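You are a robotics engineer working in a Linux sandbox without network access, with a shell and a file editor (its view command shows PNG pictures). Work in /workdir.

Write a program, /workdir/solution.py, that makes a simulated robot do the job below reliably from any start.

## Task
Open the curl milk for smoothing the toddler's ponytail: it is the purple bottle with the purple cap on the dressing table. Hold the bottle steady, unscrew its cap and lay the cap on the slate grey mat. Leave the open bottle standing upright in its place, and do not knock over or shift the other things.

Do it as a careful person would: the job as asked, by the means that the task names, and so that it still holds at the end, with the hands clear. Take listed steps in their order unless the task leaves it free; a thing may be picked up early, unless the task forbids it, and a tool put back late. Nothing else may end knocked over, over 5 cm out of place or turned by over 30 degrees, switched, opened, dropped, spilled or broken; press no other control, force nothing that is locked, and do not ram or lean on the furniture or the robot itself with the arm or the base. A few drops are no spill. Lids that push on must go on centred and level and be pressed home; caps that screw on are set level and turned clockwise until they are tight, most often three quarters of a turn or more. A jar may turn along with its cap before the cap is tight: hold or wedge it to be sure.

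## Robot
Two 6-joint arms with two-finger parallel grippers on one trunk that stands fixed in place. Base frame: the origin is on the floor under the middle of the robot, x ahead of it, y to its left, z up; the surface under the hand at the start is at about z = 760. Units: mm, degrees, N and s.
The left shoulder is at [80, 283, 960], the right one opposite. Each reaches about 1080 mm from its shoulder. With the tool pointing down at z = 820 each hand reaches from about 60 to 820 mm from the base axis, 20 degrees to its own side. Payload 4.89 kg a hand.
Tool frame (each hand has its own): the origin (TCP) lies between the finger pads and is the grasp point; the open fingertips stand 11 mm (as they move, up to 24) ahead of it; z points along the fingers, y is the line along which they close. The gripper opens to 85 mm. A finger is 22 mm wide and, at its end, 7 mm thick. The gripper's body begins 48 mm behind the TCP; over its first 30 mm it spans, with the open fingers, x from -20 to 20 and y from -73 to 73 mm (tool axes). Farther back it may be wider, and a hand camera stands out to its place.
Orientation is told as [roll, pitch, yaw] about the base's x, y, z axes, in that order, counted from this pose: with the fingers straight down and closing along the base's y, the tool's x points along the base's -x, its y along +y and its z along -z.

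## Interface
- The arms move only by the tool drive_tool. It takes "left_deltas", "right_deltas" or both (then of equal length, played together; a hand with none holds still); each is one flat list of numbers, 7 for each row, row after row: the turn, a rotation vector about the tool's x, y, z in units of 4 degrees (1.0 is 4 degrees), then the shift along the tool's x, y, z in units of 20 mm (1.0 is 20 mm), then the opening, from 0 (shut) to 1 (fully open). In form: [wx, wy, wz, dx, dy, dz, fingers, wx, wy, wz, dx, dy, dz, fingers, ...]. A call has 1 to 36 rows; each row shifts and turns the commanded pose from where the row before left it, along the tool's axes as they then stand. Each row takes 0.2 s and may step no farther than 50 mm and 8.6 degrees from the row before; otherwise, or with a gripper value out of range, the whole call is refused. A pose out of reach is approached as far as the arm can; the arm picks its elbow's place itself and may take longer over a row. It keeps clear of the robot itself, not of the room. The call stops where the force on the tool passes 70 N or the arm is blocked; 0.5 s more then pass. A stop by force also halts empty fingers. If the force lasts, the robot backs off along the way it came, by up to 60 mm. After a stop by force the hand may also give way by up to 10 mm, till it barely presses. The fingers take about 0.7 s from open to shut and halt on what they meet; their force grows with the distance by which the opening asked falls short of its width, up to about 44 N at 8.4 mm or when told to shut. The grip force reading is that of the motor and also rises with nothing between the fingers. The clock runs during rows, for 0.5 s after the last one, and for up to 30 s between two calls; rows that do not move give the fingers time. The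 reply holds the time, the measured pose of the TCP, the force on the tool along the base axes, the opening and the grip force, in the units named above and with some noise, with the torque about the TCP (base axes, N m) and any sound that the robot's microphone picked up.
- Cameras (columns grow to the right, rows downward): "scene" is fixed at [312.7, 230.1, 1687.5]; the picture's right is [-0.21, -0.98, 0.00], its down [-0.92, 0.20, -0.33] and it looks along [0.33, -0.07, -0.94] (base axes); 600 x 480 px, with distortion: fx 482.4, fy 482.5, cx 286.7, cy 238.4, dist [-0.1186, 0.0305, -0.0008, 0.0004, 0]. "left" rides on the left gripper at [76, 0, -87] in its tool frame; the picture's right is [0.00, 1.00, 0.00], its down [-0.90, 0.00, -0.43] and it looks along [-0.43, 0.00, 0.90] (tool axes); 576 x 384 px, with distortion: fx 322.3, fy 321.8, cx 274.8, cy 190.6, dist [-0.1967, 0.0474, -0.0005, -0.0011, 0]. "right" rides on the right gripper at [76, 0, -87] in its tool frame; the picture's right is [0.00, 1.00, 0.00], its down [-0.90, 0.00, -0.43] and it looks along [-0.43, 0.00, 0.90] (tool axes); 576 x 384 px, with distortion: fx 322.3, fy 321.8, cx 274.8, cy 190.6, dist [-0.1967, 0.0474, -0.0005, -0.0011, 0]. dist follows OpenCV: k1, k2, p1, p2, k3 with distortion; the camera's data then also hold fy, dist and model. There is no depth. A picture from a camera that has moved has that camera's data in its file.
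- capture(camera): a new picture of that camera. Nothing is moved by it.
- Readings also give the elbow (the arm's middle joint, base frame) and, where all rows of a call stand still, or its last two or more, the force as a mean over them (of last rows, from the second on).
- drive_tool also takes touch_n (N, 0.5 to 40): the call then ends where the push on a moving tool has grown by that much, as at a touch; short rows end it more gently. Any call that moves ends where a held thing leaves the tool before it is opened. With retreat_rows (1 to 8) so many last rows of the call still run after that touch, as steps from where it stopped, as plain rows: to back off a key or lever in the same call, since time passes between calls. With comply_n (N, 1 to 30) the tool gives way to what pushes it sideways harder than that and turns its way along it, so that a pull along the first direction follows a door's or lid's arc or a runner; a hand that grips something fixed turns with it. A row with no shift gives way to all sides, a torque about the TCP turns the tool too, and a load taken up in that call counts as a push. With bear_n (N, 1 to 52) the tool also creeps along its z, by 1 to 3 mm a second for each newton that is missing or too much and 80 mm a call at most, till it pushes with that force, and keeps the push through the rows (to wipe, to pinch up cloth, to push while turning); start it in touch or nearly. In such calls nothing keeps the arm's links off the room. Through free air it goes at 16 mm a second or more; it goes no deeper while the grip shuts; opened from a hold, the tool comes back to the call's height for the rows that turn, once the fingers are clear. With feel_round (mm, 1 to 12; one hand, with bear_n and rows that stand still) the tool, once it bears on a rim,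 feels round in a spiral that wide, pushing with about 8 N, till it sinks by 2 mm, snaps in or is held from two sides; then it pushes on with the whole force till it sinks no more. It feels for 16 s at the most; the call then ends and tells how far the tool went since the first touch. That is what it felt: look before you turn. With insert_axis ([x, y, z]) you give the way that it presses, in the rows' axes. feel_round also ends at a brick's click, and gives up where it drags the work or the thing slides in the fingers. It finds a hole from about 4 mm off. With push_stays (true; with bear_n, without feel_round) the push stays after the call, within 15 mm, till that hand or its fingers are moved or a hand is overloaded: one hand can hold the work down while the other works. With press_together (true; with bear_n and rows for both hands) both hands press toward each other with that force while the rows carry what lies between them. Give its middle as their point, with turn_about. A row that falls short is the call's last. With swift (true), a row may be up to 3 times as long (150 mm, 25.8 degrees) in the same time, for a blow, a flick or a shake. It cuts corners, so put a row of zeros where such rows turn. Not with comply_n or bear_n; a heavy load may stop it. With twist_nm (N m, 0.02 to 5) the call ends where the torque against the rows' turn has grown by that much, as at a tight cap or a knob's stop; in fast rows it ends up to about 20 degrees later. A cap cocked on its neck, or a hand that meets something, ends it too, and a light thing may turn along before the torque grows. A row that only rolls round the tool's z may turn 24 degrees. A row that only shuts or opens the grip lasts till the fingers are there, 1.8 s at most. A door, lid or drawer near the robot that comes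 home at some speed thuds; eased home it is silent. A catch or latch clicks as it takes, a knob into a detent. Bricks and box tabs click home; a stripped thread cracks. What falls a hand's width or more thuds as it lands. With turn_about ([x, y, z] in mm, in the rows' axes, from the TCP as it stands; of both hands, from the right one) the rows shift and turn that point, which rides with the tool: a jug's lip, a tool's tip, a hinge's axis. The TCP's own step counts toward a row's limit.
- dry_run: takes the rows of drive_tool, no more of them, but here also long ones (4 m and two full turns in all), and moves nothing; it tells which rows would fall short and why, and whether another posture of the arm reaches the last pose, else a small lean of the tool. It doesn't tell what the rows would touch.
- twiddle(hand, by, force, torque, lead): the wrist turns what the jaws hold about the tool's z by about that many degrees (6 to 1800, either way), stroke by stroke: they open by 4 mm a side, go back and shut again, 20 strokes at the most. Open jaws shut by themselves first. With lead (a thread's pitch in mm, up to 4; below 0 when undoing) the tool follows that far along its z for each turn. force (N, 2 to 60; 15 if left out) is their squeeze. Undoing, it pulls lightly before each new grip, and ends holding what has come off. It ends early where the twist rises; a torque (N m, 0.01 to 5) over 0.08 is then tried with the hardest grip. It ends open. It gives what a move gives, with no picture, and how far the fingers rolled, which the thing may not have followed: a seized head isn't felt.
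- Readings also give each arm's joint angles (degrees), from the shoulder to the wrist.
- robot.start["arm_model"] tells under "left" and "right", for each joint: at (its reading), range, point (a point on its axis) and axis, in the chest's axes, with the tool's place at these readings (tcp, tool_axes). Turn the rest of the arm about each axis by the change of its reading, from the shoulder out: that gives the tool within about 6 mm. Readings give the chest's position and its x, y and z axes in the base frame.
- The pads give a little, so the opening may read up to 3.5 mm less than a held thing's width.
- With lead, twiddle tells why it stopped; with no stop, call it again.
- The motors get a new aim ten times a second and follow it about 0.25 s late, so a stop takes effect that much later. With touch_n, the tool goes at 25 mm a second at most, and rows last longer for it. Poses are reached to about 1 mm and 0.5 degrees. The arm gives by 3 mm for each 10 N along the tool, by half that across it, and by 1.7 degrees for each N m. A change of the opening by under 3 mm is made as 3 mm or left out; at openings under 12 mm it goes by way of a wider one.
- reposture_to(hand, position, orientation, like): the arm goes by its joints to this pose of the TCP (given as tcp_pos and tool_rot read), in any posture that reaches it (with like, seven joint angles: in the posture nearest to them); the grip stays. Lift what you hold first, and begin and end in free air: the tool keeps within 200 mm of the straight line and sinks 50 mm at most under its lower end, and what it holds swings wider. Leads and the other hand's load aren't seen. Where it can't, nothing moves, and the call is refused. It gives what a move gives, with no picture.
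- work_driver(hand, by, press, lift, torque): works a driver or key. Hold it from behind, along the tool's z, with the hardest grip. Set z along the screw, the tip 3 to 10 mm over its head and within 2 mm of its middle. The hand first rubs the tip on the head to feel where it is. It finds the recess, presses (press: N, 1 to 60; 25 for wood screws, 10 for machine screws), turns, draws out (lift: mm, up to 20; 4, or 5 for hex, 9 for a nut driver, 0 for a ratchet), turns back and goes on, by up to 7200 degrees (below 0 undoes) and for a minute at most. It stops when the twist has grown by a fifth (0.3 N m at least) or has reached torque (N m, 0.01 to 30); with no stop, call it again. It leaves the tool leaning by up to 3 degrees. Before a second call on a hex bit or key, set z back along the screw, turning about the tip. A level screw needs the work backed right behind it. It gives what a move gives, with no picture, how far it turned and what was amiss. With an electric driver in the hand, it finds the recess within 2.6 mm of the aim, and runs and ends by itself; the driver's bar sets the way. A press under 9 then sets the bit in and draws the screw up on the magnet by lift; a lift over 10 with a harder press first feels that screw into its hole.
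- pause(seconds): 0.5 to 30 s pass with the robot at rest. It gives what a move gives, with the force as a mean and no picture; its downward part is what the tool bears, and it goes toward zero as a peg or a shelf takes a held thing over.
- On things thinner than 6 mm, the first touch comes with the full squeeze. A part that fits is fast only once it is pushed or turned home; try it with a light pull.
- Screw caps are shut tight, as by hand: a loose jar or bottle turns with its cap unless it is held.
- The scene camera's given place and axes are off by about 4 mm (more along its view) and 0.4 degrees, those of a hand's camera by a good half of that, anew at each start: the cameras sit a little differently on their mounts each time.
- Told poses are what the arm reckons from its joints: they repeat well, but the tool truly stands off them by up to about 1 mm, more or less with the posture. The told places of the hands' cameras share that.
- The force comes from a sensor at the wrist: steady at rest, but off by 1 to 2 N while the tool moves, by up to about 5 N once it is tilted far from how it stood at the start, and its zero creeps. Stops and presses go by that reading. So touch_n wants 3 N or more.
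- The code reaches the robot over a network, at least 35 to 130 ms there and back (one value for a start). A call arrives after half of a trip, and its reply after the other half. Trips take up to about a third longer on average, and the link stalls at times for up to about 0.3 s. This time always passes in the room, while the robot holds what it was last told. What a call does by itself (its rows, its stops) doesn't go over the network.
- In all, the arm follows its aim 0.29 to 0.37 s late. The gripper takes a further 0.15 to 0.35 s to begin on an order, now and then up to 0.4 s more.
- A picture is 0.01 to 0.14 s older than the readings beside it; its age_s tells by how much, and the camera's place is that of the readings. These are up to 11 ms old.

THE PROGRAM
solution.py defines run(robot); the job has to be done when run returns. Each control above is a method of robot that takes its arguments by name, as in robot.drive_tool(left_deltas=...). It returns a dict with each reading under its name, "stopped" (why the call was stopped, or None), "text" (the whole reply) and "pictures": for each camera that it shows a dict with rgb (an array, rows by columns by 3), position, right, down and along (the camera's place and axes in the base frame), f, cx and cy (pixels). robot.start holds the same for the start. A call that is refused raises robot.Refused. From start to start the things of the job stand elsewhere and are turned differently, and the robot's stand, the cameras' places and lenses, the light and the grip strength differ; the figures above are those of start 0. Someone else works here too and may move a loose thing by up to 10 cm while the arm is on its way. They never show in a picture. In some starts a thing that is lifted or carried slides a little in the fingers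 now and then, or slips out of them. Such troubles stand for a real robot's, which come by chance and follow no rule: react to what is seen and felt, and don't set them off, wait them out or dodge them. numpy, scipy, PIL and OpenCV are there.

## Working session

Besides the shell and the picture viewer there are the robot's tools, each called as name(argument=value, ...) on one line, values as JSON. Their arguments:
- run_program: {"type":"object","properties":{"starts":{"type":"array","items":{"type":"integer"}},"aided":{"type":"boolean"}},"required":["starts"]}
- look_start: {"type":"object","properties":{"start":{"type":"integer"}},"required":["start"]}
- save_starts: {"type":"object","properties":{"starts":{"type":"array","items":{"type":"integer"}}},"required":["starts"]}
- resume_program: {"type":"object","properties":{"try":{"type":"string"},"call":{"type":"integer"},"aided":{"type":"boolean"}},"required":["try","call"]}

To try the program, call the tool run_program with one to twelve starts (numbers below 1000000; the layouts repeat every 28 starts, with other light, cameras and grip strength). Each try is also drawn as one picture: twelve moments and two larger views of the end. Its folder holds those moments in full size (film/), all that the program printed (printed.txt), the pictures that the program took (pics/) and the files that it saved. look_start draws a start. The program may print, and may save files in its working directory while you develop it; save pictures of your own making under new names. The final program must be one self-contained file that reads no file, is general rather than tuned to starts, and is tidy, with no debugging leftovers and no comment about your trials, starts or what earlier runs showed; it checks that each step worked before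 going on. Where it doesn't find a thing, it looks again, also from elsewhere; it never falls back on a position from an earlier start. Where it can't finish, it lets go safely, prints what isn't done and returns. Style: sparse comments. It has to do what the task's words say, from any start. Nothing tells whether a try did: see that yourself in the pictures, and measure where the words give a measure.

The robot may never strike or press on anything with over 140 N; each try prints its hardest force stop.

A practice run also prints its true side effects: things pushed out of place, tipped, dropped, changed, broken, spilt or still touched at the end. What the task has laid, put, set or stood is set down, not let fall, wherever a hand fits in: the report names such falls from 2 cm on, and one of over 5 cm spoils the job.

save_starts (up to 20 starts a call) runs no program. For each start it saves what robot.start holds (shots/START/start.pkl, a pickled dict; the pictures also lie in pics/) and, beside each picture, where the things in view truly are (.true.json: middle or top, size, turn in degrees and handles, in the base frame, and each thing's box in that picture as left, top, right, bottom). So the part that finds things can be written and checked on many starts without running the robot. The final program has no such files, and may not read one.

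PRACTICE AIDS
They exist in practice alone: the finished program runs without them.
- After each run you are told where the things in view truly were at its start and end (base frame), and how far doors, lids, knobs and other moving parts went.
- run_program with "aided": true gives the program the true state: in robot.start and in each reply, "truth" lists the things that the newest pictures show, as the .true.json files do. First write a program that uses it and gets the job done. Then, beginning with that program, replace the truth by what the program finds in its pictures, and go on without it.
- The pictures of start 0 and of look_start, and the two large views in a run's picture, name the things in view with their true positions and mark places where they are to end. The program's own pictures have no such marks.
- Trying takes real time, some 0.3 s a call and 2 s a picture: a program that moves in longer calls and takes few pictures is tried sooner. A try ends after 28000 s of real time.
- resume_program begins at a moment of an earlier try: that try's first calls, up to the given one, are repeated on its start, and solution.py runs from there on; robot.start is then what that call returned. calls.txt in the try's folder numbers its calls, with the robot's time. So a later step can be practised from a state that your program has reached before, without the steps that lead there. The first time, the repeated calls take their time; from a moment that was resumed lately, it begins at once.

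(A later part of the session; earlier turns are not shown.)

```bash
cd /workdir && ls && wc -l main.py debug.py && cat main.py
```

```text
c1.py
cl.npy
cl.pkl
debug.py
lib.py
main.py
pics
runs
shots
solution.py
st.py
start0
t1.py
t2.py
t3.py
tools.py
  811 main.py
   27 debug.py
  838 total
"""Open the purple bottle: one hand holds it, the other unscrews the cap and lays it on the mat."""
from collections import namedtuple
from itertools import product

import cv2
import numpy as np
from scipy import ndimage
from scipy.spatial.distance import cdist
from scipy.spatial.transform import Rotation

TABLE = 760.0
BOTTLE_RADIUS, BOTTLE_HEIGHT = 26.0, 181.0
CAP_RADIUS, CAP_HEIGHT, COLLAR_HEIGHT = 16.0, 20.0, 6.0
MAT_SIZE, MAT_THICKNESS = (240.0, 210.0), 5.0
CAP_TOP = TABLE + BOTTLE_HEIGHT
MAT_TOP = TABLE + MAT_THICKNESS

SURVEY_HEIGHT = TABLE + 390
TRAVEL_HEIGHT = TABLE + 350
OPEN, BOTTLE_OPENING, CAP_OPENING = 85.0, 78.0, 46.0
STROKE, MAX_STROKES, THREAD_PITCH = 90.0, 16, 3.0
ATTEMPTS = 6
BOTTLE_WIDTHS, CAP_WIDTHS = (42, 58), (15, 39)
LEANS = (0, 8, -8, 16, -16, 24, -24)

UP = np.array([0.0, 0.0, 1.0])
TOOL_DOWN = np.diag([-1.0, 1.0, -1.0])
RING = np.array([[np.cos(a), np.sin(a)] for a in np.radians(np.arange(0, 360, 10))])

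Pose = namedtuple("Pose", "p R")
Plan = namedtuple("Plan", "score gap choice")
NO_PLAN = Plan(-np.inf, -np.inf, None)


class Setback(Exception):
    """A step did not work out."""


# Geometry

def turn(axis, degrees):
    return Rotation.from_euler(axis, degrees, degrees=True).as_matrix()


def at_height(xy, z):
    xy = np.asarray(xy, float)
    return np.concatenate([xy, np.full(xy.shape[:-1] + (1,), z)], -1)


def shifted(pose, by):
    return Pose(pose.p + by, pose.R)


def apart(a, b):
    return np.linalg.norm(a.p - b.p) > 8 or Rotation.from_matrix(a.R.T @ b.R).magnitude() > np.radians(6)


def ramp(value, zero, one):
    return np.clip((value - zero) / (one - zero), 0, 1)


def floor_grid(cell):
    return np.dstack(np.meshgrid(np.arange(200, 1000, cell), np.arange(-750, 750, cell), indexing="ij"))


def fingertip(opening):
    """How far the fingertips stand ahead of the TCP."""
    return 24 - 13 * (opening / OPEN) ** 2


def line(a, b, step=35.0, long_way=False):
    """Poses after a up to b, one for each row; long_way rolls the wrist the other way round."""
    normal = np.cross(a.R[:, 2], b.R[:, 2])
    sine = np.linalg.norm(normal)
    swing = normal / max(sine, 1e-12) * np.arctan2(sine, a.R[:, 2] @ b.R[:, 2])
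    rest = (Rotation.from_rotvec(swing).as_matrix() @ a.R).T @ b.R
    roll = np.arctan2(rest[1, 0], rest[0, 0])
    if long_way:
        roll -= np.copysign(2 * np.pi, roll)
    angle = np.degrees(np.hypot(np.linalg.norm(swing), roll))
    rows = int(np.ceil(max(np.linalg.norm(b.p - a.p) / step, angle / 7, 1)))
    t = np.arange(1, rows + 1)[:, None] / rows
    axes = Rotation.from_rotvec(t * swing).as_matrix() @ a.R @ Rotation.from_rotvec(t * roll * UP).as_matrix()
    return [Pose(p, R) for p, R in zip(a.p + t * (b.p - a.p), axes)]


def through(stations, step=35.0):
    return [pose for a, b in zip(stations, stations[1:]) for pose in line(a, b, step)]


def hold_stations(xy, heading, pitch, height):
    """The way down beside the bottle and in round its body, with the camera under the hand."""
    R = turn("z", heading) @ turn("y", pitch - 90) @ TOOL_DOWN
    grip = Pose(at_height(xy, TABLE + height) - 6 * R[:, 2], R)
    before = shifted(grip, -60 * R[:, 2])
    return [shifted(before, 130 * UP), before, grip]


def cap_grip(xy, top, yaw, lean):
    """Pads on the cap's wall, tips short of its lower edge. The tool leans about its closing line."""
    R = turn("z", yaw) @ turn("y", lean) @ TOOL_DOWN
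    tips = top - CAP_HEIGHT + 3 + 11 * abs(R[2, 0])
    return Pose(at_height(xy, tips) - fingertip(2 * CAP_RADIUS) * R[:, 2], R)


def stroke(xy, top, yaw, lean, rise=0.0):
    """One anticlockwise stroke about the cap's axis, centred on yaw."""
    return [cap_grip(xy, top + t * rise, yaw + (t - 0.5) * STROKE, lean) for t in np.linspace(0, 1, 16)]


def unscrew_stations(xy, yaw, lean):
    arc = stroke(xy, CAP_TOP, yaw, lean)[::3]
    return [shifted(arc[0], 55 * UP), *arc, shifted(arc[-1], 55 * UP)]


def lay_stations(xy, yaw, lean, surface=MAT_TOP):
    grip = cap_grip(xy, surface + CAP_HEIGHT, yaw, lean)
    above = at_height(grip.p[:2], TRAVEL_HEIGHT)
    return [Pose(above, turn("z", yaw) @ TOOL_DOWN), Pose(above, grip.R), shifted(grip, 30 * UP), grip]


# Seeing

class View:
    """A hand camera's picture, with colour maps that are NaN where the fingers hide the room."""

    def __init__(self, picture, opening):
        self.rgb = np.asarray(picture["rgb"], np.float32)
        self.eye = np.asarray(picture["position"], float)
        self.axes = np.column_stack([picture["right"], picture["down"], picture["along"]])
        self.lens = np.array([[picture["f"], 0, picture["cx"]], [0, picture["fy"], picture["cy"]], [0, 0, 1]])
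        self.dist = np.asarray(picture["dist"], float)

        row, col = np.indices(self.rgb.shape[:2])
        below, aside = (row - picture["cy"]) / picture["fy"], abs(col - picture["cx"]) / picture["f"]
        between = (aside < opening / 290) & (below < 0.55) & (opening > CAP_OPENING - 5)
        self.visible = (below < (0.11 if opening > 80 else 0.02)) | between

        log = np.log(cv2.GaussianBlur(self.rgb, (0, 0), 0.8) + 6)
        green = log[..., 1]
        tint = log[..., [0, 2]] - green[..., None]
        unclipped = self.rgb.max(2) < 250
        white = unclipped & (green >= np.median(green[unclipped]))
        red, blue = np.moveaxis(tint - np.median(tint[white], 0), 2, 0)
        shade = green - np.median(green[white])
        hidden = np.where(self.visible, 0, np.nan).astype(np.float32)
        self.purple = ramp(np.minimum(red, 0.8 * blue), 0.04, 0.15) + hidden
        self.lilac = self.purple * ramp(blue - 0.85 * red, -0.02, 0.05)
        self.slate = ramp(blue - red, 0.06, 0.2) * ramp(red, 0.08, 0) * ramp(shade, -0.15, -0.45) + hidden

    def project(self, points):
        x, y, z = np.moveaxis((points - self.eye) @ self.axes, -1, 0)
        x, y = x / np.maximum(z, 1), y / np.maximum(z, 1)
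        k1, k2, p1, p2, k3 = self.dist
        r2 = x * x + y * y
        gain = 1 + r2 * (k1 + r2 * (k2 + r2 * k3))
        u = x * gain + 2 * p1 * x * y + p2 * (r2 + 2 * x * x)
        v = y * gain + 2 * p2 * x * y + p1 * (r2 + 2 * y * y)
        pixels = np.stack([u, v], -1) * self.lens.diagonal()[:2] + self.lens[:2, 2]
        return np.where(((z > 1) & (r2 < 4))[..., None], pixels, -1e3)

    @staticmethod
    def read(colour, pixels):
        return ndimage.map_coordinates(colour, [pixels[..., 1], pixels[..., 0]], order=1, cval=np.nan)

    def sample(self, colour, points):
        return self.read(colour, self.project(points))

    def cap_outline(self, xy, top=CAP_TOP, height=CAP_HEIGHT + COLLAR_HEIGHT):
        """Lilac inside less lilac outside, along the outline of a cap at xy."""
        rim = xy + CAP_RADIUS * RING
        pixels = self.project(np.vstack([at_height(rim, top), at_height(rim, top - height)]))
        edge = pixels[np.argmax(RING @ pixels.T, 1)]
        scale = self.lens[0, 0] / np.linalg.norm(at_height(xy, top) - self.eye)
        out = np.multiply.outer([0.7, 2, 3.5], RING) * scale
        return (self.read(self.lilac, edge - out) - self.read(self.lilac, edge + out)).ravel()

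    def loose_cap_outline(self, xy):
        return self.cap_outline(xy, TABLE + MAT_THICKNESS / 2 + CAP_HEIGHT, CAP_HEIGHT)

    def body_outline(self, xy):
        """Purple inside less purple outside, along both flanks of an upright bottle at xy."""
        dx, dy = self.eye[:2] - xy
        spread = np.arccos(min(1, BOTTLE_RADIUS / max(np.hypot(dx, dy), 1)))
        angle, out, z = np.meshgrid(np.arctan2(dy, dx) + np.array([-spread, spread]), [0.7, 2, 3.5],
                                    TABLE + np.arange(15, 120, 10))

        def flank(radius):
            points = np.stack([xy[0] + radius * np.cos(angle), xy[1] + radius * np.sin(angle), z], -1)
            return self.sample(self.purple, points).ravel()

        return flank(BOTTLE_RADIUS - out) - flank(BOTTLE_RADIUS + out)

    def bottle_outline(self, xy):
        return np.concatenate([self.cap_outline(xy), self.body_outline(xy)])

    def shows_bare_mat(self, xy):
        disc = xy + np.multiply.outer(np.arange(5, 31, 5), RING)
        return support(self.sample(self.slate, at_height(disc, MAT_TOP)), 0.1).min() > 0.15


def support(values, doubt):
    """Mean of the values that were seen, drawn toward zero where these are few."""
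    return np.nansum(values, 0) / (np.isfinite(values).sum(0) + doubt)


def fit_outline(views, outline, xy):
    """The place near xy where the outline fits best, and its contrast there."""
    def contrast(place):
        return support(np.concatenate([outline(view, place) for view in views]), 10)

    for step in (3, 1, 0.3):
        xy = max((xy + step * np.array(d) for d in product(range(-3, 4), repeat=2)), key=contrast)
    return xy, contrast(xy)


def find_bottle(views):
    grid = floor_grid(5).reshape(-1, 2)
    votes = np.array([view.sample(view.lilac, at_height(grid, CAP_TOP - 8))
                      * view.sample(view.purple, at_height(grid, TABLE + 115))
                      * view.sample(view.purple, at_height(grid, TABLE + 50)) for view in views])
    best = np.argmax(support(votes, 3))
    witnesses = [view for view, vote in zip(views, votes[:, best]) if vote > 0.5]
    if len(witnesses) >= 2:
        xy, contrast = fit_outline(witnesses, View.bottle_outline, grid[best])
        if contrast > 0.3:
            return xy
    raise Setback("the purple bottle with its cap was not found")


def find_loose_cap(views, bottle):
    grid = floor_grid(4).reshape(-1, 2)
    grid = grid[np.linalg.norm(grid - bottle, axis=1) > BOTTLE_RADIUS + CAP_RADIUS]
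    patch = at_height(grid + 6 * RING[::9, None], TABLE + 13)
    votes = np.array([view.sample(view.lilac, patch).mean(0) for view in views])
    best = np.argmax(support(votes, 3))
    witnesses = [view for view, vote in zip(views, votes[:, best]) if vote > 0.5]
    if len(witnesses) >= 2:
        xy, contrast = fit_outline(witnesses, View.loose_cap_outline, grid[best])
        if contrast > 0.2:
            return xy
    raise Setback("the loose cap was not found")


def find_mat(views):
    """The spots on the mat with room for the cap and the fingers."""
    cell = 3
    grid = floor_grid(cell)
    seen = np.array([view.sample(view.slate, at_height(grid, MAT_TOP)) for view in views])
    slate = np.ma.median(np.ma.masked_invalid(seen), 0).filled(0).astype(np.float32)
    half = np.array(MAT_SIZE) / 2
    offsets = cell * np.dstack(np.mgrid[-62:63, -62:63])
    fits = []
    for yaw in range(0, 180, 3):
        axes = turn("z", yaw)[:2, :2]
        beyond = (abs(offsets @ axes) - half).max(2)
        inside, border = (beyond < 0) & (beyond > -30), (beyond >= 0) & (beyond < 15)
        match = cv2.filter2D(slate, -1, inside / inside.sum() - border / border.sum(),
                             borderType=cv2.BORDER_CONSTANT)
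        fits.append((match.max(), grid.reshape(-1, 2)[match.argmax()], axes))
    contrast, centre, axes = max(fits, key=lambda fit: fit[0])
    if contrast < 0.35:
        raise Setback("the slate grey mat was not found")
    mat = (abs((grid - centre) @ axes) < half).all(2)
    bare = mat & (ndimage.median_filter(slate, 3) > 0.5 * np.median(slate[mat]))
    room = cell * ndimage.distance_transform_edt(bare)[::5, ::5]
    return grid[::5, ::5][room >= max(30, min(42, room.max() - 5))]


class Stereo:
    """Heights of the edges in a view, from sweeping a level plane through its neighbours."""

    SIZE = (450, 300)
    LENS = np.array([[200.0, 0, 218], [0, 200, 150], [0, 0, 1]])

    def __init__(self, view):
        self.eye = view.eye
        self.matrix = self.LENS @ view.axes.T
        maps = cv2.initUndistortRectifyMap(view.lens, view.dist, None, self.LENS, self.SIZE, cv2.CV_32FC1)
        image = np.sqrt(cv2.GaussianBlur(view.rgb, (0, 0), 0.9) + 4)
        image = cv2.remap(image, *maps, cv2.INTER_LINEAR, borderMode=cv2.BORDER_REPLICATE)
        visible = cv2.erode(cv2.remap(view.visible.astype(np.uint8), *maps, cv2.INTER_NEAREST), np.ones((5, 5))) > 0
        detail = (image - cv2.GaussianBlur(image, (0, 0), 2)) * visible[..., None]
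        energy = cv2.blur((detail ** 2).sum(2), (5, 5))
        grain = max(np.percentile(energy[visible], 15), 1e-4)
        self.detail = detail / np.sqrt(energy + 4 * grain)[..., None]
        self.sure = visible & (energy > 6 * grain)
        self.weight = 1 / np.sqrt(self.overlap(self.detail) + 0.05)
        self.height = np.zeros(visible.shape)

    def overlap(self, detail):
        return cv2.blur(cv2.transform(detail * self.detail, np.ones((1, 3))), (7, 7))

    def plane(self, z):
        return self.matrix @ np.column_stack([[1, 0, 0], [0, 1, 0], z * UP - self.eye])

    def sweep(self, neighbours):
        best = np.zeros(self.height.shape, np.float32)
        flags = cv2.INTER_LINEAR | cv2.WARP_INVERSE_MAP
        for z in self.eye[2] - 1 / np.linspace(1 / self.eye[2], 1 / 160, 125):
            score = np.zeros_like(best)
            for other in neighbours:
                warp = other.plane(z) @ np.linalg.inv(self.plane(z))
                match = self.overlap(cv2.warpPerspective(other.detail, warp, self.SIZE, flags=flags))
                match *= self.weight * cv2.warpPerspective(other.weight, warp, self.SIZE, flags=flags)
                score += np.maximum(match - 0.5, 0)
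            self.height[score > best] = z
            best = np.maximum(best, score)
        self.sure &= best > 0.45

    def points(self):
        row, col = np.nonzero(self.sure & (self.height > TABLE - 15))
        rays = np.column_stack([col, row, np.ones_like(row)]) @ np.linalg.inv(self.matrix).T
        return self.eye + rays * ((self.height[row, col] - self.eye[2]) / rays[:, 2])[:, None]

    def verdict(self, points):
        """Which points this view confirms, and which it sees through."""
        u, v, w = self.matrix @ (points - self.eye).T
        w = np.maximum(w, 1)
        height = ndimage.map_coordinates(self.height * self.sure, [v / w, u / w], order=0)
        return np.array([abs(height - points[:, 2]) < 7, (height > TABLE - 15) & (height < points[:, 2] - 25)], int)


def point_cloud(views):
    frames = [Stereo(view) for view in views]
    for frame in frames:
        frame.sweep(sorted(frames, key=lambda other: np.linalg.norm(other.eye - frame.eye))[1:6])
    points = np.vstack([frame.points() for frame in frames])
    confirmed, seen_through = sum(frame.verdict(points) for frame in frames)
    return points[(confirmed >= 3) & (confirmed > seen_through)]


class Room:
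    """Distance to whatever stands up from the table. What lies beyond the ground seen counts as a wall."""

    CELL = 5

    def __init__(self, points, shoulders, without, radius):
        grid = floor_grid(self.CELL)
        self.origin = at_height(grid[0, 0], TABLE)
< truncated lines 361-492 >
...eferring the near part of the mat."""
    away = np.linalg.norm(spots, axis=1)
    choices = [(0.3 * extra, (spot, yaw, lean))
               for spot, extra in zip(spots, away - away.min()) for yaw in range(0, 360, 15)]
    return arm.choose(choices, lay_stations, CAP_OPENING, room, others)


def plan_pick(arm, cap, lean, room, others):
    choices = [(0.1 * abs(lean), (cap, yaw, lean, TABLE + MAT_THICKNESS / 2)) for yaw in range(0, 360, 10)]
    return arm.choose(choices, lay_stations, CAP_OPENING, room, others)


def joint_score(*plans):
    return -np.logaddexp.reduce([-plan.score / 8 for plan in plans])


# Acting

class Hand:
    """One arm of the robot with its gripper."""

    def __init__(self, body, name):
        self.body, self.name = body, name
        self.arm = Arm(body.state["arm_model"][name], np.array(body.state["chest position"]))
        self.aim = self.pose()
        self.opening = OPEN
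        self.way_out = []

    def reading(self, key):
        return np.array(self.body.state[f"{self.name}_{key}"], float)

    def pose(self):
        return Pose(self.reading("tcp_pos"), turn("xyz", self.reading("tool_rot")) @ TOOL_DOWN)

    def balls(self):
        return self.arm.balls([self.aim], self.reading("grip_width"), strict=False)[0]

    def rows(self, poses):
        rows = []
        for pose in poses:
            spin = Rotation.from_matrix(self.aim.R.T @ pose.R).as_rotvec(degrees=True)
            rows += [*spin / 4, *(pose.p - self.aim.p) @ self.aim.R / 20, self.opening / OPEN]
            self.aim = pose
        return [float(value) for value in rows]

    def follow(self, poses):
        self.body.move({self: poses})

    def go(self, pose, step=20.0):
        self.follow(line(self.aim, pose, step) + [pose])

    def feel(self, pose, step, force):
        """Move toward pose; tells whether something stopped the hand."""
        return self.body.drive({self: line(self.aim, pose, step)}, touch_n=force) is not None

    def grip(self, opening):
        self.opening = opening
        self.follow([self.aim] * 4)

    def holds(self, narrowest, widest):
        return self.opening == 0 and narrowest < self.reading("grip_width") < widest

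    def look(self):
        return View(self.body.robot.capture(camera=self.name)["pictures"][self.name], self.reading("grip_width"))


class Body:
    """Both hands, and the moves that have to mind the room and each other."""

    def __init__(self, robot):
        self.robot, self.state = robot, robot.start
        self.hands = [Hand(self, "left"), Hand(self, "right")]
        self.room = None

    def other(self, hand):
        return self.hands[1 - self.hands.index(hand)]

    def drive(self, paths, **guard):
        """Play a path for each hand given; returns why it was stopped, if it was."""
        length = max(map(len, paths.values()))
        paths = {hand: path + path[-1:] * (length - len(path)) for hand, path in paths.items()}
        for first in range(0, length, 36):
            deltas = {f"{hand.name}_deltas": hand.rows(path[first:first + 36]) for hand, path in paths.items()}
            self.state = self.robot.drive_tool(**deltas, **guard)
            stopped = self.state["stopped"]
            astray = any(apart(hand.pose(), hand.aim) for hand in paths)
            if stopped or astray:
                for hand in paths:
                    hand.aim = hand.pose()
                if stopped:
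                    return stopped
                raise Setback("an arm fell short of its aim")
        return None

    def move(self, paths):
        stopped = self.drive(paths)
        if stopped:
            raise Setback(f"a move was stopped ({stopped})")

    def travel(self, hand, goal, step=30.0):
        """Up, across and down to goal, turning on whichever part of the way leaves most room."""
        a, b = hand.arm.aloft(hand.aim), hand.arm.aloft(goal)
        others, width = self.other(hand).balls(), hand.reading("grip_width")
        best = NO_PLAN
        for long_way, shares in product((False, True), ((0, 1), (0.5, 0.5), (0, 0), (1, 1))):
            begin, end = (Pose(a.p + share * (b.p - a.p), R) for share, R in zip(shares, (a.R, b.R)))
            path = through([hand.aim, a, begin], step) + line(begin, end, step, long_way)
            path += through([end, b, goal, goal], step)
            score, gap = hand.arm.rate(path, width, self.room, others)
            if gap > -5 and score - 0.2 * len(path) > best.score:
                best = Plan(score - 0.2 * len(path), gap, path)
        if not best.choice:
            raise Setback(f"the {hand.name} hand has no clear way")
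        hand.follow(best.choice)

    def withdraw(self):
        """Both hands back out the way they came; only a cap that is being carried is kept."""
        for hand in sorted(self.hands, key=lambda hand: -hand.aim.p[2]):
            if hand.way_out:
                hand.grip(min(OPEN, max(hand.opening, hand.reading("grip_width") * 1.5)))
            while hand.way_out:
                hand.go(hand.way_out.pop(0), 12)
            self.travel(hand, hand.arm.rest())

    def survey(self, shift):
        """Pictures from a grid of places over the table, a list for each hand."""
        views = [[], []]
        for row, x in enumerate(np.arange(380, 741, 90) + shift):
            for lane in (2, 1, 0) if row % 2 else (0, 1, 2):
                paths = {}
                for hand, side, out in zip(self.hands, (1, -1), (lane, 2 - lane)):
                    goal = Pose(at_height([x, side * (100 + 105 * out)], SURVEY_HEIGHT),
                                turn("x", side * 6 * out) @ TOOL_DOWN)
                    paths[hand] = line(hand.aim, goal) + [goal]
                self.move(paths)
                for hand, taken in zip(self.hands, views):
                    taken.append(hand.look())
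        self.move({hand: line(hand.aim, hand.arm.rest()) for hand in self.hands})
        return views


class Job:
    """The steps of the task. After a setback, work() takes up from the state that things are in."""

    def __init__(self, robot):
        self.body = Body(robot)
        self.bottle = None
        self.neck = None
        self.carrier = None
        self.lean = 0
        self.cap_laid = False

    def work(self, attempt):
        self.body.room = None
        self.body.withdraw()
        if self.carrier and not self.carrier.holds(*CAP_WIDTHS):
            self.carrier = None
        for hand in self.body.hands:
            if hand is not self.carrier and hand.opening < OPEN:
                hand.grip(OPEN)
        left, right = self.body.survey(-15 * (attempt % 3))
        spots = find_mat(left + right)
        if not self.neck:
            self.bottle = find_bottle(left + right)
        loose_cap = self.neck and not self.carrier
        target = find_loose_cap(left + right, self.bottle) if loose_cap else self.bottle
        self.body.room = Room(np.vstack([point_cloud(left), point_cloud(right)]),
                              [hand.arm.base for hand in self.body.hands],
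                              target, (CAP_RADIUS if loose_cap else BOTTLE_RADIUS) + 16)
        holder = None
        if loose_cap:
            self.pick_up(target, spots)
        elif not self.neck:
            holder, hold, unscrew = self.share_work(spots)
            self.hold_bottle(holder, *hold.choice[1:])
            self.unscrew(self.body.other(holder), *unscrew.choice[1:])
        self.lay_cap(spots)
        if holder:
            self.release_bottle(holder)
        self.body.withdraw()

    def share_work(self, spots):
        """Which hand holds the bottle and how, such that the other can unscrew the cap and lay it down."""
        room, options = self.body.room, []
        for holder in self.body.hands:
            turner = self.body.other(holder)
            hold = plan_hold(holder.arm, self.bottle, room, turner.balls())
            if not hold.choice:
                continue
            holding = holder.arm.balls(hold_stations(*hold.choice)[-1:], 2 * BOTTLE_RADIUS)[0]
            for lean in LEANS:
                unscrew = plan_unscrew(turner.arm, self.bottle, lean, room, holding)
                lay = plan_lay(turner.arm, spots, lean, room, np.vstack([holding, bottle_balls(self.bottle)]))
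                if unscrew.choice and lay.choice:
                    options.append((joint_score(hold, unscrew, lay), holder, hold, unscrew))
        if not options:
            raise Setback("there is no clear way to work on the bottle")
        return max(options, key=lambda option: option[0])[1:]

    def sight_bottle(self, hand, outline, within):
        xy, contrast = fit_outline([hand.look()], outline, self.bottle)
        if contrast < 0.3 or np.linalg.norm(xy - self.bottle) > within:
            raise Setback("the bottle does not stand where it was seen")
        return xy

    def hold_bottle(self, hand, *approach):
        above, before, _ = hold_stations(self.bottle, *approach)
        self.body.travel(hand, above)
        self.sight_bottle(hand, View.bottle_outline, 12)
        for pose in line(above, before, 70):
            hand.go(pose)
            seen = self.sight_bottle(hand, View.bottle_outline, 12)
        self.bottle = seen
        _, before, grip = hold_stations(self.bottle, *approach)
        hand.way_out = [before]
        for pose in line(before, grip, 35):
            if hand.feel(pose, 5, 5):
                raise Setback("the hand met something on its way to the bottle")
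            self.sight_bottle(hand, View.bottle_outline, 8)
        hand.grip(2 * BOTTLE_RADIUS + 6)
        hand.grip(0)
        if not hand.holds(*BOTTLE_WIDTHS):
            raise Setback("the bottle is not in the hand")

    def unscrew(self, hand, yaw, lean):
        self.body.travel(hand, unscrew_stations(self.bottle, yaw, lean)[0])
        hand.grip(CAP_OPENING)
        axis, top = self.sight_bottle(hand, View.cap_outline, 10), CAP_TOP
        hand.go(unscrew_stations(axis, yaw, lean)[0])
        if hand.feel(stroke(axis, top, yaw, lean)[0], 5, 5):
            raise Setback("the hand met something on its way to the cap")
        for _ in range(MAX_STROKES):
            rise = min(THREAD_PITCH * STROKE / 360, CAP_TOP + 1.5 * THREAD_PITCH - top)
            hand.way_out = [shifted(hand.aim, 55 * UP)]
            free = hand.reading("force")
            hand.grip(0)
            if not hand.holds(*CAP_WIDTHS):
                raise Setback("the cap is not in the hand")
            # The sideways push of the gripped cap tells where its axis really is.
            axis = axis + np.clip(0.25 * (hand.reading("force") - free)[:2], -2, 2)
            hand.follow(stroke(axis, top, yaw, lean, rise))
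            top += rise
            seated = hand.aim
            hand.way_out = [shifted(seated, 55 * UP)]
            if not hand.feel(shifted(seated, 14 * UP), 1, 4) and hand.holds(*CAP_WIDTHS):
                hand.go(hand.way_out.pop(), 8)
                if not hand.holds(*CAP_WIDTHS):
                    raise Setback("the fingers slid off the cap")
                self.neck, self.carrier, self.lean = seated, hand, lean
                return
            hand.go(seated, 3)
            hand.grip(CAP_OPENING)
            hand.follow(stroke(axis, top, yaw, lean)[::-1] + stroke(axis, top, yaw, lean)[:1] * 3)
        raise Setback("the cap does not come off")

    def pick_up(self, cap, spots):
        options = []
        for hand, lean in product(self.body.hands, LEANS):
            others = np.vstack([self.body.other(hand).balls(), bottle_balls(self.bottle)])
            pick = plan_pick(hand.arm, cap, lean, self.body.room, others)
            lay = plan_lay(hand.arm, spots, lean, self.body.room, others)
            if pick.choice and lay.choice:
                options.append((joint_score(pick, lay), hand, lean, pick))
        if not options:
            raise Setback("the loose cap is out of reach")
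        _, hand, self.lean, pick = max(options, key=lambda option: option[0])
        _, above, near, grip = lay_stations(*pick.choice)
        hand.grip(CAP_OPENING)
        self.body.travel(hand, above)
        hand.go(near)
        hand.way_out = [near]
        hand.feel(grip, 2, 4)
        hand.grip(0)
        if not hand.holds(*CAP_WIDTHS):
            raise Setback("the loose cap is not in the hand")
        self.carrier = hand
        hand.go(hand.way_out.pop(), 8)

    def set_down(self, grip):
        """Lower the carried cap from just above until it bears, and let go."""
        hand, near = self.carrier, self.carrier.aim
        touched = hand.feel(shifted(grip, -8 * UP), 1.5, 3.5)
        if not touched or not hand.holds(*CAP_WIDTHS):
            raise Setback("the cap could not be set down")
        self.carrier = None
        hand.grip(CAP_OPENING)
        hand.go(near, 8)

    def lay_cap(self, spots):
        hand = self.carrier
        others = np.vstack([self.body.other(hand).balls(), bottle_balls(self.bottle)])
        lay = plan_lay(hand.arm, spots, self.lean, self.body.room, others)
        if not lay.choice:
            raise Setback("there is no clear way down to the mat")
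        spot = lay.choice[0]
        lookout, above, near, grip = lay_stations(*lay.choice)
        self.body.travel(hand, lookout, 20)
        if not hand.look().shows_bare_mat(spot):
            raise Setback("the chosen spot is no longer bare mat")
        hand.go(above)
        hand.go(near, 15)
        self.set_down(grip)
        hand.follow(through([near, above, lookout, lookout], 25))
        xy, contrast = fit_outline([hand.look()], View.loose_cap_outline, spot)
        if contrast < 0.25 or np.linalg.norm(xy - spot) > 15:
            raise Setback("the cap does not lie where it was set down")
        self.cap_laid = True

    def release_bottle(self, hand):
        hand.grip(2 * BOTTLE_RADIUS + 4)
        hand.grip(BOTTLE_OPENING)
        hand.go(hand.way_out.pop(), 8)
        _, contrast = fit_outline([hand.look()], View.body_outline, self.bottle)
        if contrast < 0.25:
            print("Not done: the open bottle is not seen standing in its place.")

    def give_up(self):
        """Rest a cap that is still in the hand on the bottle again, and clear both hands."""
        if self.carrier and self.carrier.holds(*CAP_WIDTHS):
            self.body.travel(self.carrier, shifted(self.neck, 30 * UP), 20)
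            self.set_down(self.neck)
        self.body.withdraw()


def run(robot):
    job = Job(robot)
    for attempt in range(ATTEMPTS):
        try:
            job.work(attempt)
            return
        except (Setback, robot.Refused) as trouble:
            print(f"Setback: {trouble}.")
        if job.cap_laid:
            break
    try:
        job.give_up()
    except (Setback, robot.Refused) as trouble:
        print(f"Not done: the hands are not clear, as {trouble}.")
    if not job.cap_laid:
        print("Not done: the cap is not on the mat." if job.neck else "Not done: the bottle is not open.")
```

```bash
cd /workdir && cat debug.py && cat tools.py && ls runs runs/005_start7 && cat runs/005_start7/printed.txt
```

```text
import sys as _sys, time as _time
np.set_printoptions(suppress=True,precision=1,linewidth=200)
_drive=Body.drive
def _d(self,paths,**g):
    who=[]; f=_sys._getframe(1)
    while f and f.f_code.co_name not in('work','run'): who.append(f.f_code.co_name); f=f.f_back
    try: return _drive(self,paths,**g)
    finally:
        for h,p in paths.items():
            e=Rotation.from_matrix(p[-1].R@h.pose().R.T).as_rotvec(degrees=True)
            if 'survey' in who and not self.state['stopped'] and h.name=='right': continue
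            print(' ',self.state['clock'],'.'.join(w for w in who[::-1] if w not in('move','follow')),h.name[0],len(p),h.pose().p,'err',h.pose().p-p[-1].p,e,'F',h.reading('force'),'Tz',self.state[h.name+'_ft_torque'][2],'w',h.reading('grip_width'),h.reading('grip_force'),self.state['stopped'] or '', [l for l in self.state['text'].split('\n') if not l.startswith(('left_','right_','chest','clock','stopped')) and 'joints allow' not in l] or '')
Body.drive=_d
def _wrap(name,fmt):
    f=globals()[name]
    def g(*a,**k):
        r=f(*a,**k); print('*',name,fmt(a,r)); return r
    globals()[name]=g
_wrap('fit_outline',lambda a,r:(a[1].__name__,len(a[0]),a[2],r[0],round(float(r[1]),2)))
_wrap('find_mat',lambda a,r:(len(r),r.mean(0)))
for _n in ('plan_hold','plan_unscrew','plan_lay','plan_pick'): _wrap(_n,lambda a,r:f'{r.score:.0f} gap {r.gap:.0f} {r.choice}')
_k=[0]
def _save(a,r):
    _k[0]+=1; np.save(f'cloud{_k[0]}.npy',r.astype(np.float16)); return len(r)
_wrap('point_cloud',_save)
import pickle, json, numpy as np, cv2
from PIL import Image
def load(s):
    return pickle.load(open(f'/workdir/shots/{s}/start.pkl','rb'))
def truth(s):
    d={}
    for c in ['scene','left','right']:
        try:
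            for t in json.load(open(f'/workdir/shots/{s}/pics/000_{c}.true.json'))['things']: d.setdefault(t['name'],t)
        except FileNotFoundError: pass
    return d
def grid(ims,n,out):
    h=max(i.shape[0] for i in ims); w=max(i.shape[1] for i in ims)
    R=(len(ims)+n-1)//n
    G=np.zeros((R*h,n*w,3),np.uint8)
    for k,i in enumerate(ims):
        if i.ndim==2: i=np.dstack([i]*3)
        G[(k//n)*h:(k//n)*h+i.shape[0],(k%n)*w:(k%n)*w+i.shape[1]]=i
    Image.fromarray(G).save(out)
def pic(path):
    path=path.replace('.png','').replace('.json','')
    p=json.load(open(path+'.json'))
    p={k:(np.array(v,float) if isinstance(v,list) else v) for k,v in p.items()}
    p['rgb']=np.array(Image.open(path+'.png').convert('RGB'))
    return p
def show(run,names,n=3,out='/workdir/pics/v.png',scale=1):
    ims=[]
    for k in names:
        im=pic(f'/workdir/runs/{run}/pics/{k}')['rgb'].copy()
        cv2.putText(im,k,(5,20),0,.6,(255,255,0),1)
        ims.append(cv2.resize(im,None,fx=scale,fy=scale,interpolation=cv2.INTER_AREA))
    grid(ims,n,out)
runs:
003_start5
004_start0
004_start2
005_start17
005_start7

runs/005_start7:
calls.txt
cloud1.npy
cloud2.npy
film
film.png
pics
printed.txt
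solution.py
  2.8 withdraw.travel l 10 [ 380.3  357.  1149.8] err [ 0.2  0.1 -0.2] [ 0.   0.  -0.1] F [ 0.5 -0.5 -0.6] Tz 0.0 w 85.1 0.1  
  6.3 withdraw.travel r 14 [ 379.9 -357.1 1149.8] err [-0.2 -0.  -0.2] [-0.   0.1 -0.1] F [0.5 0.5 0.1] Tz 0.0 w 85.1 0.1  
  8.9 survey l 9 [ 379.6   99.6 1150.5] err [-0.4 -0.4  0.5] [-0.1 -0.  -0.1] F [-0.2  0.6 -0.3] Tz 0.01 w 85.1 0.1  
  10.7 survey l 4 [ 380.1  204.6 1150.3] err [ 0.1 -0.4  0.3] [ 0.2  0.  -0.1] F [ 0.3 -0.4 -0.2] Tz 0.0 w 85.1 0.0  
  12.4 survey l 4 [ 380.4  310.1 1150.2] err [0.4 0.1 0.2] [-0.  -0.1 -0. ] F [-0.3 -0.7 -0.5] Tz -0.02 w 85.1 0.0  
  14.2 survey l 4 [ 470.   310.1 1150.3] err [0.  0.1 0.3] [-0.1 -0.1  0. ] F [-0.7  0.  -0.2] Tz -0.03 w 85.1 0.1  
  16.0 survey l 4 [ 470.2  204.7 1150.4] err [ 0.2 -0.3  0.4] [ 0.1 -0.1 -0. ] F [-0.6 -0.1 -0.8] Tz -0.02 w 85.1 0.1  
  17.8 survey l 4 [ 469.9   99.9 1150. ] err [-0.1 -0.1  0. ] [ 0.   0.  -0.1] F [-0.1  0.  -0.2] Tz 0.01 w 85.1 0.0  
  19.5 survey l 4 [ 560.3   99.6 1149.7] err [ 0.3 -0.4 -0.3] [ 0.   0.  -0.1] F [-0.4  0.2  0.1] Tz 0.01 w 85.1 0.0  
  21.3 survey l 4 [ 559.9  204.8 1150.3] err [-0.1 -0.2  0.3] [ 0.2  0.  -0.1] F [-0.3 -0.4 -0.5] Tz -0.02 w 85.1 0.0  
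  23.1 survey l 4 [ 560.3  310.1 1150. ] err [0.3 0.1 0. ] [-0.   0.1  0. ] F [-0.7 -0.1 -0.4] Tz -0.04 w 85.1 0.0  
  24.8 survey l 4 [ 650.3  310.1 1149.5] err [ 0.3  0.1 -0.5] [0. 0. 0.] F [-0.8 -0.3 -0.7] Tz -0.03 w 85.1 0.1  
  26.6 survey l 4 [ 650.1  204.7 1149.8] err [ 0.1 -0.3 -0.2] [-0.3 -0.2  0. ] F [-0.5  0.1 -0.7] Tz -0.02 w 85.1 0.1  
  28.3 survey l 4 [ 650.3   99.6 1150. ] err [ 0.3 -0.4  0. ] [-0.1  0.   0. ] F [ 0.3  0.  -0.6] Tz 0.0 w 85.1 0.1  
  30.1 survey l 4 [ 739.6  100.3 1149.9] err [-0.4  0.3 -0.1] [-0.1 -0.1  0. ] F [-0.6 -0.2 -0.4] Tz 0.0 w 85.1 0.0  
  31.9 survey l 4 [ 740.4  205.1 1150.8] err [0.4 0.1 0.8] [ 0.  -0.1  0. ] F [-0.2 -0.1 -0.4] Tz -0.02 w 85.1 0.1  
  33.8 survey l 4 [ 740.   310.4 1149.9] err [ 0.   0.4 -0.1] [0.1 0.  0. ] F [-0.8  0.  -0.5] Tz -0.04 w 85.1 0.1  
  37.3 survey l 11 [ 380.8  357.  1150.3] err [0.7 0.1 0.3] [-0.3 -0.1  0.2] F [-0.1 -0.1 -0.3] Tz -0.01 w 85.1 0.0  
* find_mat (24, array([507.5, 195. ]))
* fit_outline ('bottle_outline', 14, array([740, 160]), array([745.3, 160.6]), 0.55)
* point_cloud 211407
* point_cloud 212366
* plan_hold 23 gap 40 (array([745.3, 160.6]), 300, 33, 105)
* plan_unscrew -inf gap -inf None
* plan_lay -8 gap 20 (array([485, 195]), 315, 0)
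* plan_unscrew -inf gap -inf None
* plan_lay 3 gap 20 (array([455, 165]), 90, 8)
* plan_unscrew -inf gap -inf None
* plan_lay 4 gap 22 (array([455, 165]), 270, -8)
* plan_unscrew -inf gap -inf None
* plan_lay 6 gap 22 (array([455, 150]), 90, 16)
* plan_unscrew -2 gap 14 (array([745.3, 160.6]), 40, -16)
* plan_lay 7 gap 22 (array([455, 150]), 270, -16)
* plan_unscrew -inf gap -inf None
* plan_lay 3 gap 15 (array([455, 150]), 75, 24)
* plan_unscrew -3 gap 14 (array([745.3, 160.6]), 60, -24)
* plan_lay 2 gap 15 (array([455, 150]), 255, -24)
* plan_hold -inf gap -inf None
  72.1 hold_bottle.travel l 20 [ 718.2  208.5 1030.6] err [ 0.6 -0.  -0.3] [-0.1 -0.3 -0.1] F [ 0.1 -0.9  0.4] Tz 0.1 w 85.1 0.0  
* fit_outline ('bottle_outline', 1, array([745.3, 160.6]), array([738.7, 170.5]), 0.32)
  74.0 hold_bottle.go l 5 [718.2 208.6 966.1] err [0.6 0.1 0.2] [-0.  -0.3  0. ] F [-0.6 -1.1  0.1] Tz 0.19 w 85.1 0.1  
* fit_outline ('bottle_outline', 1, array([745.3, 160.6]), array([741.7, 165.2]), 0.52)
  75.9 hold_bottle.go l 5 [718.2 208.5 901. ] err [ 0.6 -0.   0.1] [0.1 0.  0.1] F [-0.7 -1.5  0.2] Tz 0.21 w 85.1 0.1  
* fit_outline ('bottle_outline', 1, array([745.3, 160.6]), array([742.7, 164.5]), 0.49)
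  77.9 hold_bottle.feel l 6 [728.  190.7 885. ] err [0.4 0.1 0.4] [0.1 0.1 0. ] F [-0.4 -1.1  0. ] Tz 0.16 w 85.1 0.0  
* fit_outline ('bottle_outline', 1, array([742.7, 164.5]), array([742.7, 163.8]), 0.4)
  80.0 hold_bottle.feel l 6 [740.6 168.7 868.3] err [ 0.4 -0.2  0. ] [0.1 0.1 0. ] F [-0.9 -1.4  0.2] Tz 0.23 w 85.1 0.1  
* fit_outline ('bottle_outline', 1, array([742.7, 164.5]), array([743.4, 163.8]), 0.62)
  82.3 hold_bottle.grip l 4 [740.5 168.7 868.3] err [ 0.3 -0.2  0. ] [ 0.1  0.  -0. ] F [-1.1 -1.4  0. ] Tz 0.26 w 58.2 0.0  
  84.2 hold_bottle.grip l 4 [740.6 168.9 868.7] err [0.4 0.  0.4] [ 0.1  0.1 -0.1] F [-0.5 -1.1  0.5] Tz 0.22 w 49.9 31.3  
  90.6 unscrew.travel r 28 [ 736.   164.3 1002.7] err [-0.6 -0.7 -0.6] [ 0.   0.  -0.2] F [0.7 0.2 0.4] Tz 0.02 w 85.1 0.0  
  92.7 unscrew.grip r 4 [ 736.   164.2 1002.8] err [-0.6 -0.8 -0.5] [ 0.   0.  -0.2] F [0.7 0.2 0.3] Tz 0.02 w 46.4 0.1  
* fit_outline ('cap_outline', 1, array([742.7, 164.5]), array([744.7, 160.8]), 0.59)
  94.0 unscrew.go r 2 [ 738.   160.5 1002.9] err [-0.6 -0.8 -0.4] [-0.1  0.1 -0.2] F [ 0.7  0.3 -0.1] Tz 0.01 w 46.4 0.1  
  96.9 unscrew.feel r 11 [737.7 160.4 947.9] err [-0.9 -0.9 -0.4] [-0.1  0.1 -0.2] F [ 0.5 -0.2  0. ] Tz 0.05 w 46.1 0.0  
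  98.9 unscrew.grip r 4 [738.  161.2 948.4] err [-0.6 -0.1  0.1] [-0.2  0.1  0. ] F [0.7 1.1 0.8] Tz 0.2 w 31.4 31.6  
  102.8 unscrew r 16 [743.  154.7 949.5] err [-1.2 -0.3  0.4] [-0.3  0.2  0.1] F [1.1 2.5 3.4] Tz -0.02 w 31.4 31.9  
  104.4 unscrew.feel r 14 [743.3 154.9 949.5] err [ -0.9  -0.1 -13.6] [-0.2  0.1  0. ] F [0.3 0.2 0.7] Tz 0.02 w 31.4 31.7 stopped in row 5 (right hand): the force on the tool changed by as much as was asked; the commanded pose now lies on the row's line, as far along as the tool got 
  105.6 unscrew.go r 2 [743.8 154.9 949.4] err [-0.4 -0.1  0.3] [-0.   0.   0.1] F [-2.   0.2  1.2] Tz 0.03 w 31.4 31.6  
  107.5 unscrew.grip r 4 [743.6 154.  949.5] err [-0.6 -1.   0.4] [ 0.5 -0.2  0. ] F [-0.3 -0.4  1. ] Tz 0.02 w 46.1 0.1  
  112.1 unscrew r 19 [737.9 160.3 949. ] err [-0.8 -1.4 -0.1] [ 0.1 -0.1 -0.2] F [ 0.4 -0.1  0. ] Tz 0.03 w 46.1 0.1  
  114.2 unscrew.grip r 4 [737.9 160.6 949.4] err [-0.8 -1.1  0.3] [ 0.   0.  -0.2] F [0.6 1.7 0.8] Tz 0.05 w 31.7 32.1  
  118.2 unscrew r 16 [743.2 154.9 950.3] err [-1.1 -0.6  0.5] [ 0.   0.3 -0.2] F [0.6 2.3 4. ] Tz -0.05 w 31.7 31.3  
  119.9 unscrew.feel r 14 [743.3 154.7 950.3] err [ -1.   -0.8 -13.5] [ 0.   0.3 -0.1] F [-0.2  0.2  0.7] Tz 0.02 w 31.7 31.8 stopped in row 6 (right hand): the force on the tool changed by as much as was asked; the commanded pose now lies on the row's line, as far along as the tool got 
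  121.0 unscrew.go r 2 [744.4 155.3 950.5] err [ 0.1 -0.2  0.7] [ 0.3 -0.2 -0.2] F [-2.9 -2.   1.2] Tz 0.05 w 31.7 31.4  
  123.2 unscrew.grip r 4 [744.4 155.3 950.5] err [ 0.1 -0.2  0.7] [ 0.3 -0.2  0.3] F [-0.4 -0.8  1.4] Tz 0.01 w 46.4 0.1  
  127.7 unscrew r 19 [738.6 160.6 949.7] err [-0.1 -1.5 -0.1] [ 0.3 -0.5  0.2] F [ 0.9  0.3 -0.1] Tz 0.01 w 46.4 0.1  
  129.9 unscrew.grip r 4 [738.6 160.6 949.8] err [-0.1 -1.5 -0. ] [ 0.3 -0.5  0.2] F [0.9 0.6 0.2] Tz 0.01 w 31.4 32.0  
  133.8 unscrew r 16 [743.6 155.3 951. ] err [-0.7 -0.3  0.4] [0.  0.1 0.1] F [-0.7  0.5  4.2] Tz -0.04 w 30.7 31.4  
  135.5 unscrew.feel r 14 [743.8 155.3 951. ] err [ -0.5  -0.3 -13.6] [-0.   0.   0.2] F [0.  0.  1.5] Tz 0.03 w 30.7 31.7 stopped in row 5 (right hand): the force on the tool changed by as much as was asked; the commanded pose now lies on the row's line, as far along as the tool got 
  136.7 unscrew.go r 2 [743.7 155.2 951. ] err [-0.6 -0.4  0.4] [-0.   0.   0.2] F [-0.5 -0.3  1.6] Tz 0.01 w 30.7 31.2  
  138.6 unscrew.grip r 4 [743.9 155.3 951. ] err [-0.4 -0.3  0.4] [ 0.2 -0.2 -0.2] F [-0.7 -0.2  1.1] Tz -0.01 w 46.1 0.0  
  143.2 unscrew r 19 [738.5 160.7 950.4] err [-0.2 -1.5 -0.2] [ 0.2 -0.1 -0.1] F [ 0.7  0.2 -0.3] Tz 0.01 w 46.1 0.1  
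  145.1 unscrew.grip r 4 [738.5 160.7 950.5] err [-0.2 -1.5 -0.1] [ 0.2 -0.  -0.1] F [0.4 0.  0. ] Tz 0.02 w 31.7 31.4  
  149.1 unscrew r 16 [743.  154.6 950.9] err [-1.2 -0.9 -0.4] [ 0.4 -0.  -0.1] F [0.5 0.  1.6] Tz 0.0 w 31.7 31.6  
  152.7 unscrew.feel r 14 [742.9 154.4 965.2] err [-1.3 -1.1 -0.1] [ 0.4 -0.1 -0. ] F [ 0.2 -0.4  0.9] Tz 0.01 w 31.7 32.0  
  154.8 unscrew.go r 7 [ 743.   154.6 1006.3] err [-1.2 -0.9 -0. ] [ 0.4 -0.1 -0. ] F [-0.3 -0.3  1.1] Tz 0.0 w 31.7 31.8  
* plan_lay 7 gap 22 (array([455, 150]), 270, -16)
  163.0 lay_cap.travel r 36 [ 454.8  154.5 1111.9] err [-0.2 -1.6  1.9] [ 0.2 -0.5 -0.3] F [ 1.2 -0.1  0.6] Tz 0.01 w 31.7 31.8  
  164.7 lay_cap.go r 4 [ 454.3  155.2 1111.2] err [-0.7 -0.9  1.2] [ 0.5 -0.2 -0.1] F [ 0.5  0.9 -1.2] Tz -0.02 w 31.7 31.7  
  169.6 lay_cap.go r 21 [453.9 154.3 824. ] err [-1.1 -1.8  1.7] [ 0.1 -0.1 -0.2] F [ 1.1  0.  -0.3] Tz -0.02 w 31.7 31.5  
  175.3 lay_cap.set_down.feel r 26 [453.2 154.7 790.7] err [-1.8 -1.4  6.4] [ 0.1 -0.1 -0.2] F [0.6 0.5 0. ] Tz 0.0 w 31.7 31.3 stopped in row 25 (right hand): the force on the tool changed by as much as was asked; the commanded pose now lies on the row's line, as far along as the tool got 
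  177.2 lay_cap.set_down.grip r 4 [453.2 154.7 790.7] err [0. 0. 0.] [0. 0. 0.] F [ 0.4  0.4 -0.3] Tz -0.02 w 46.1 0.0  
  178.9 lay_cap.set_down.go r 5 [454.8 156.  821.7] err [-0.2 -0.1 -0.6] [ 0.1 -0.1 -0.2] F [ 1.   0.6 -1.8] Tz -0.06 w 46.4 0.2  
  182.9 lay_cap r 16 [ 456.2  156.4 1109.2] err [ 1.2  0.3 -0.8] [ 0.2 -0.   0.1] F [0.3 0.4 0.4] Tz 0.01 w 46.1 0.1  
* fit_outline ('loose_cap_outline', 1, array([455, 150]), array([451. , 153.7]), 0.77)
  185.0 release_bottle.grip l 4 [740.1 167.9 869.1] err [-0.1 -1.   0.8] [-0.1 -0.3 -0.1] F [-0.7 -1.2  0.2] Tz 0.2 w 56.3 0.0  
  186.9 release_bottle.grip l 4 [740.1 167.9 869.1] err [-0.1 -1.   0.8] [-0.1 -0.3 -0.1] F [-1.  -1.2  0. ] Tz 0.22 w 78.4 0.1  
  189.5 release_bottle.go l 9 [714.8 211.3 902.1] err [-0.2 -1.1  1.2] [-0.1 -0.3 -0.1] F [-0.4 -1.5  0. ] Tz 0.16 w 78.4 0.1  
* fit_outline ('body_outline', 1, array([742.7, 164.5]), array([741.1, 162.1]), 0.69)
  195.0 withdraw.travel r 23 [ 380.2 -356.2 1150.7] err [0.1 0.9 0.7] [ 0.3 -0.3 -0. ] F [0.8 0.6 0.4] Tz 0.0 w 46.4 0.1  
  200.5 withdraw.travel l 24 [ 381.   355.5 1152.1] err [ 0.9 -1.4  2.1] [-0.2 -0.3  0.2] F [-0.2 -0.6 -0.1] Tz 0.01 w 78.4 0.0  
```

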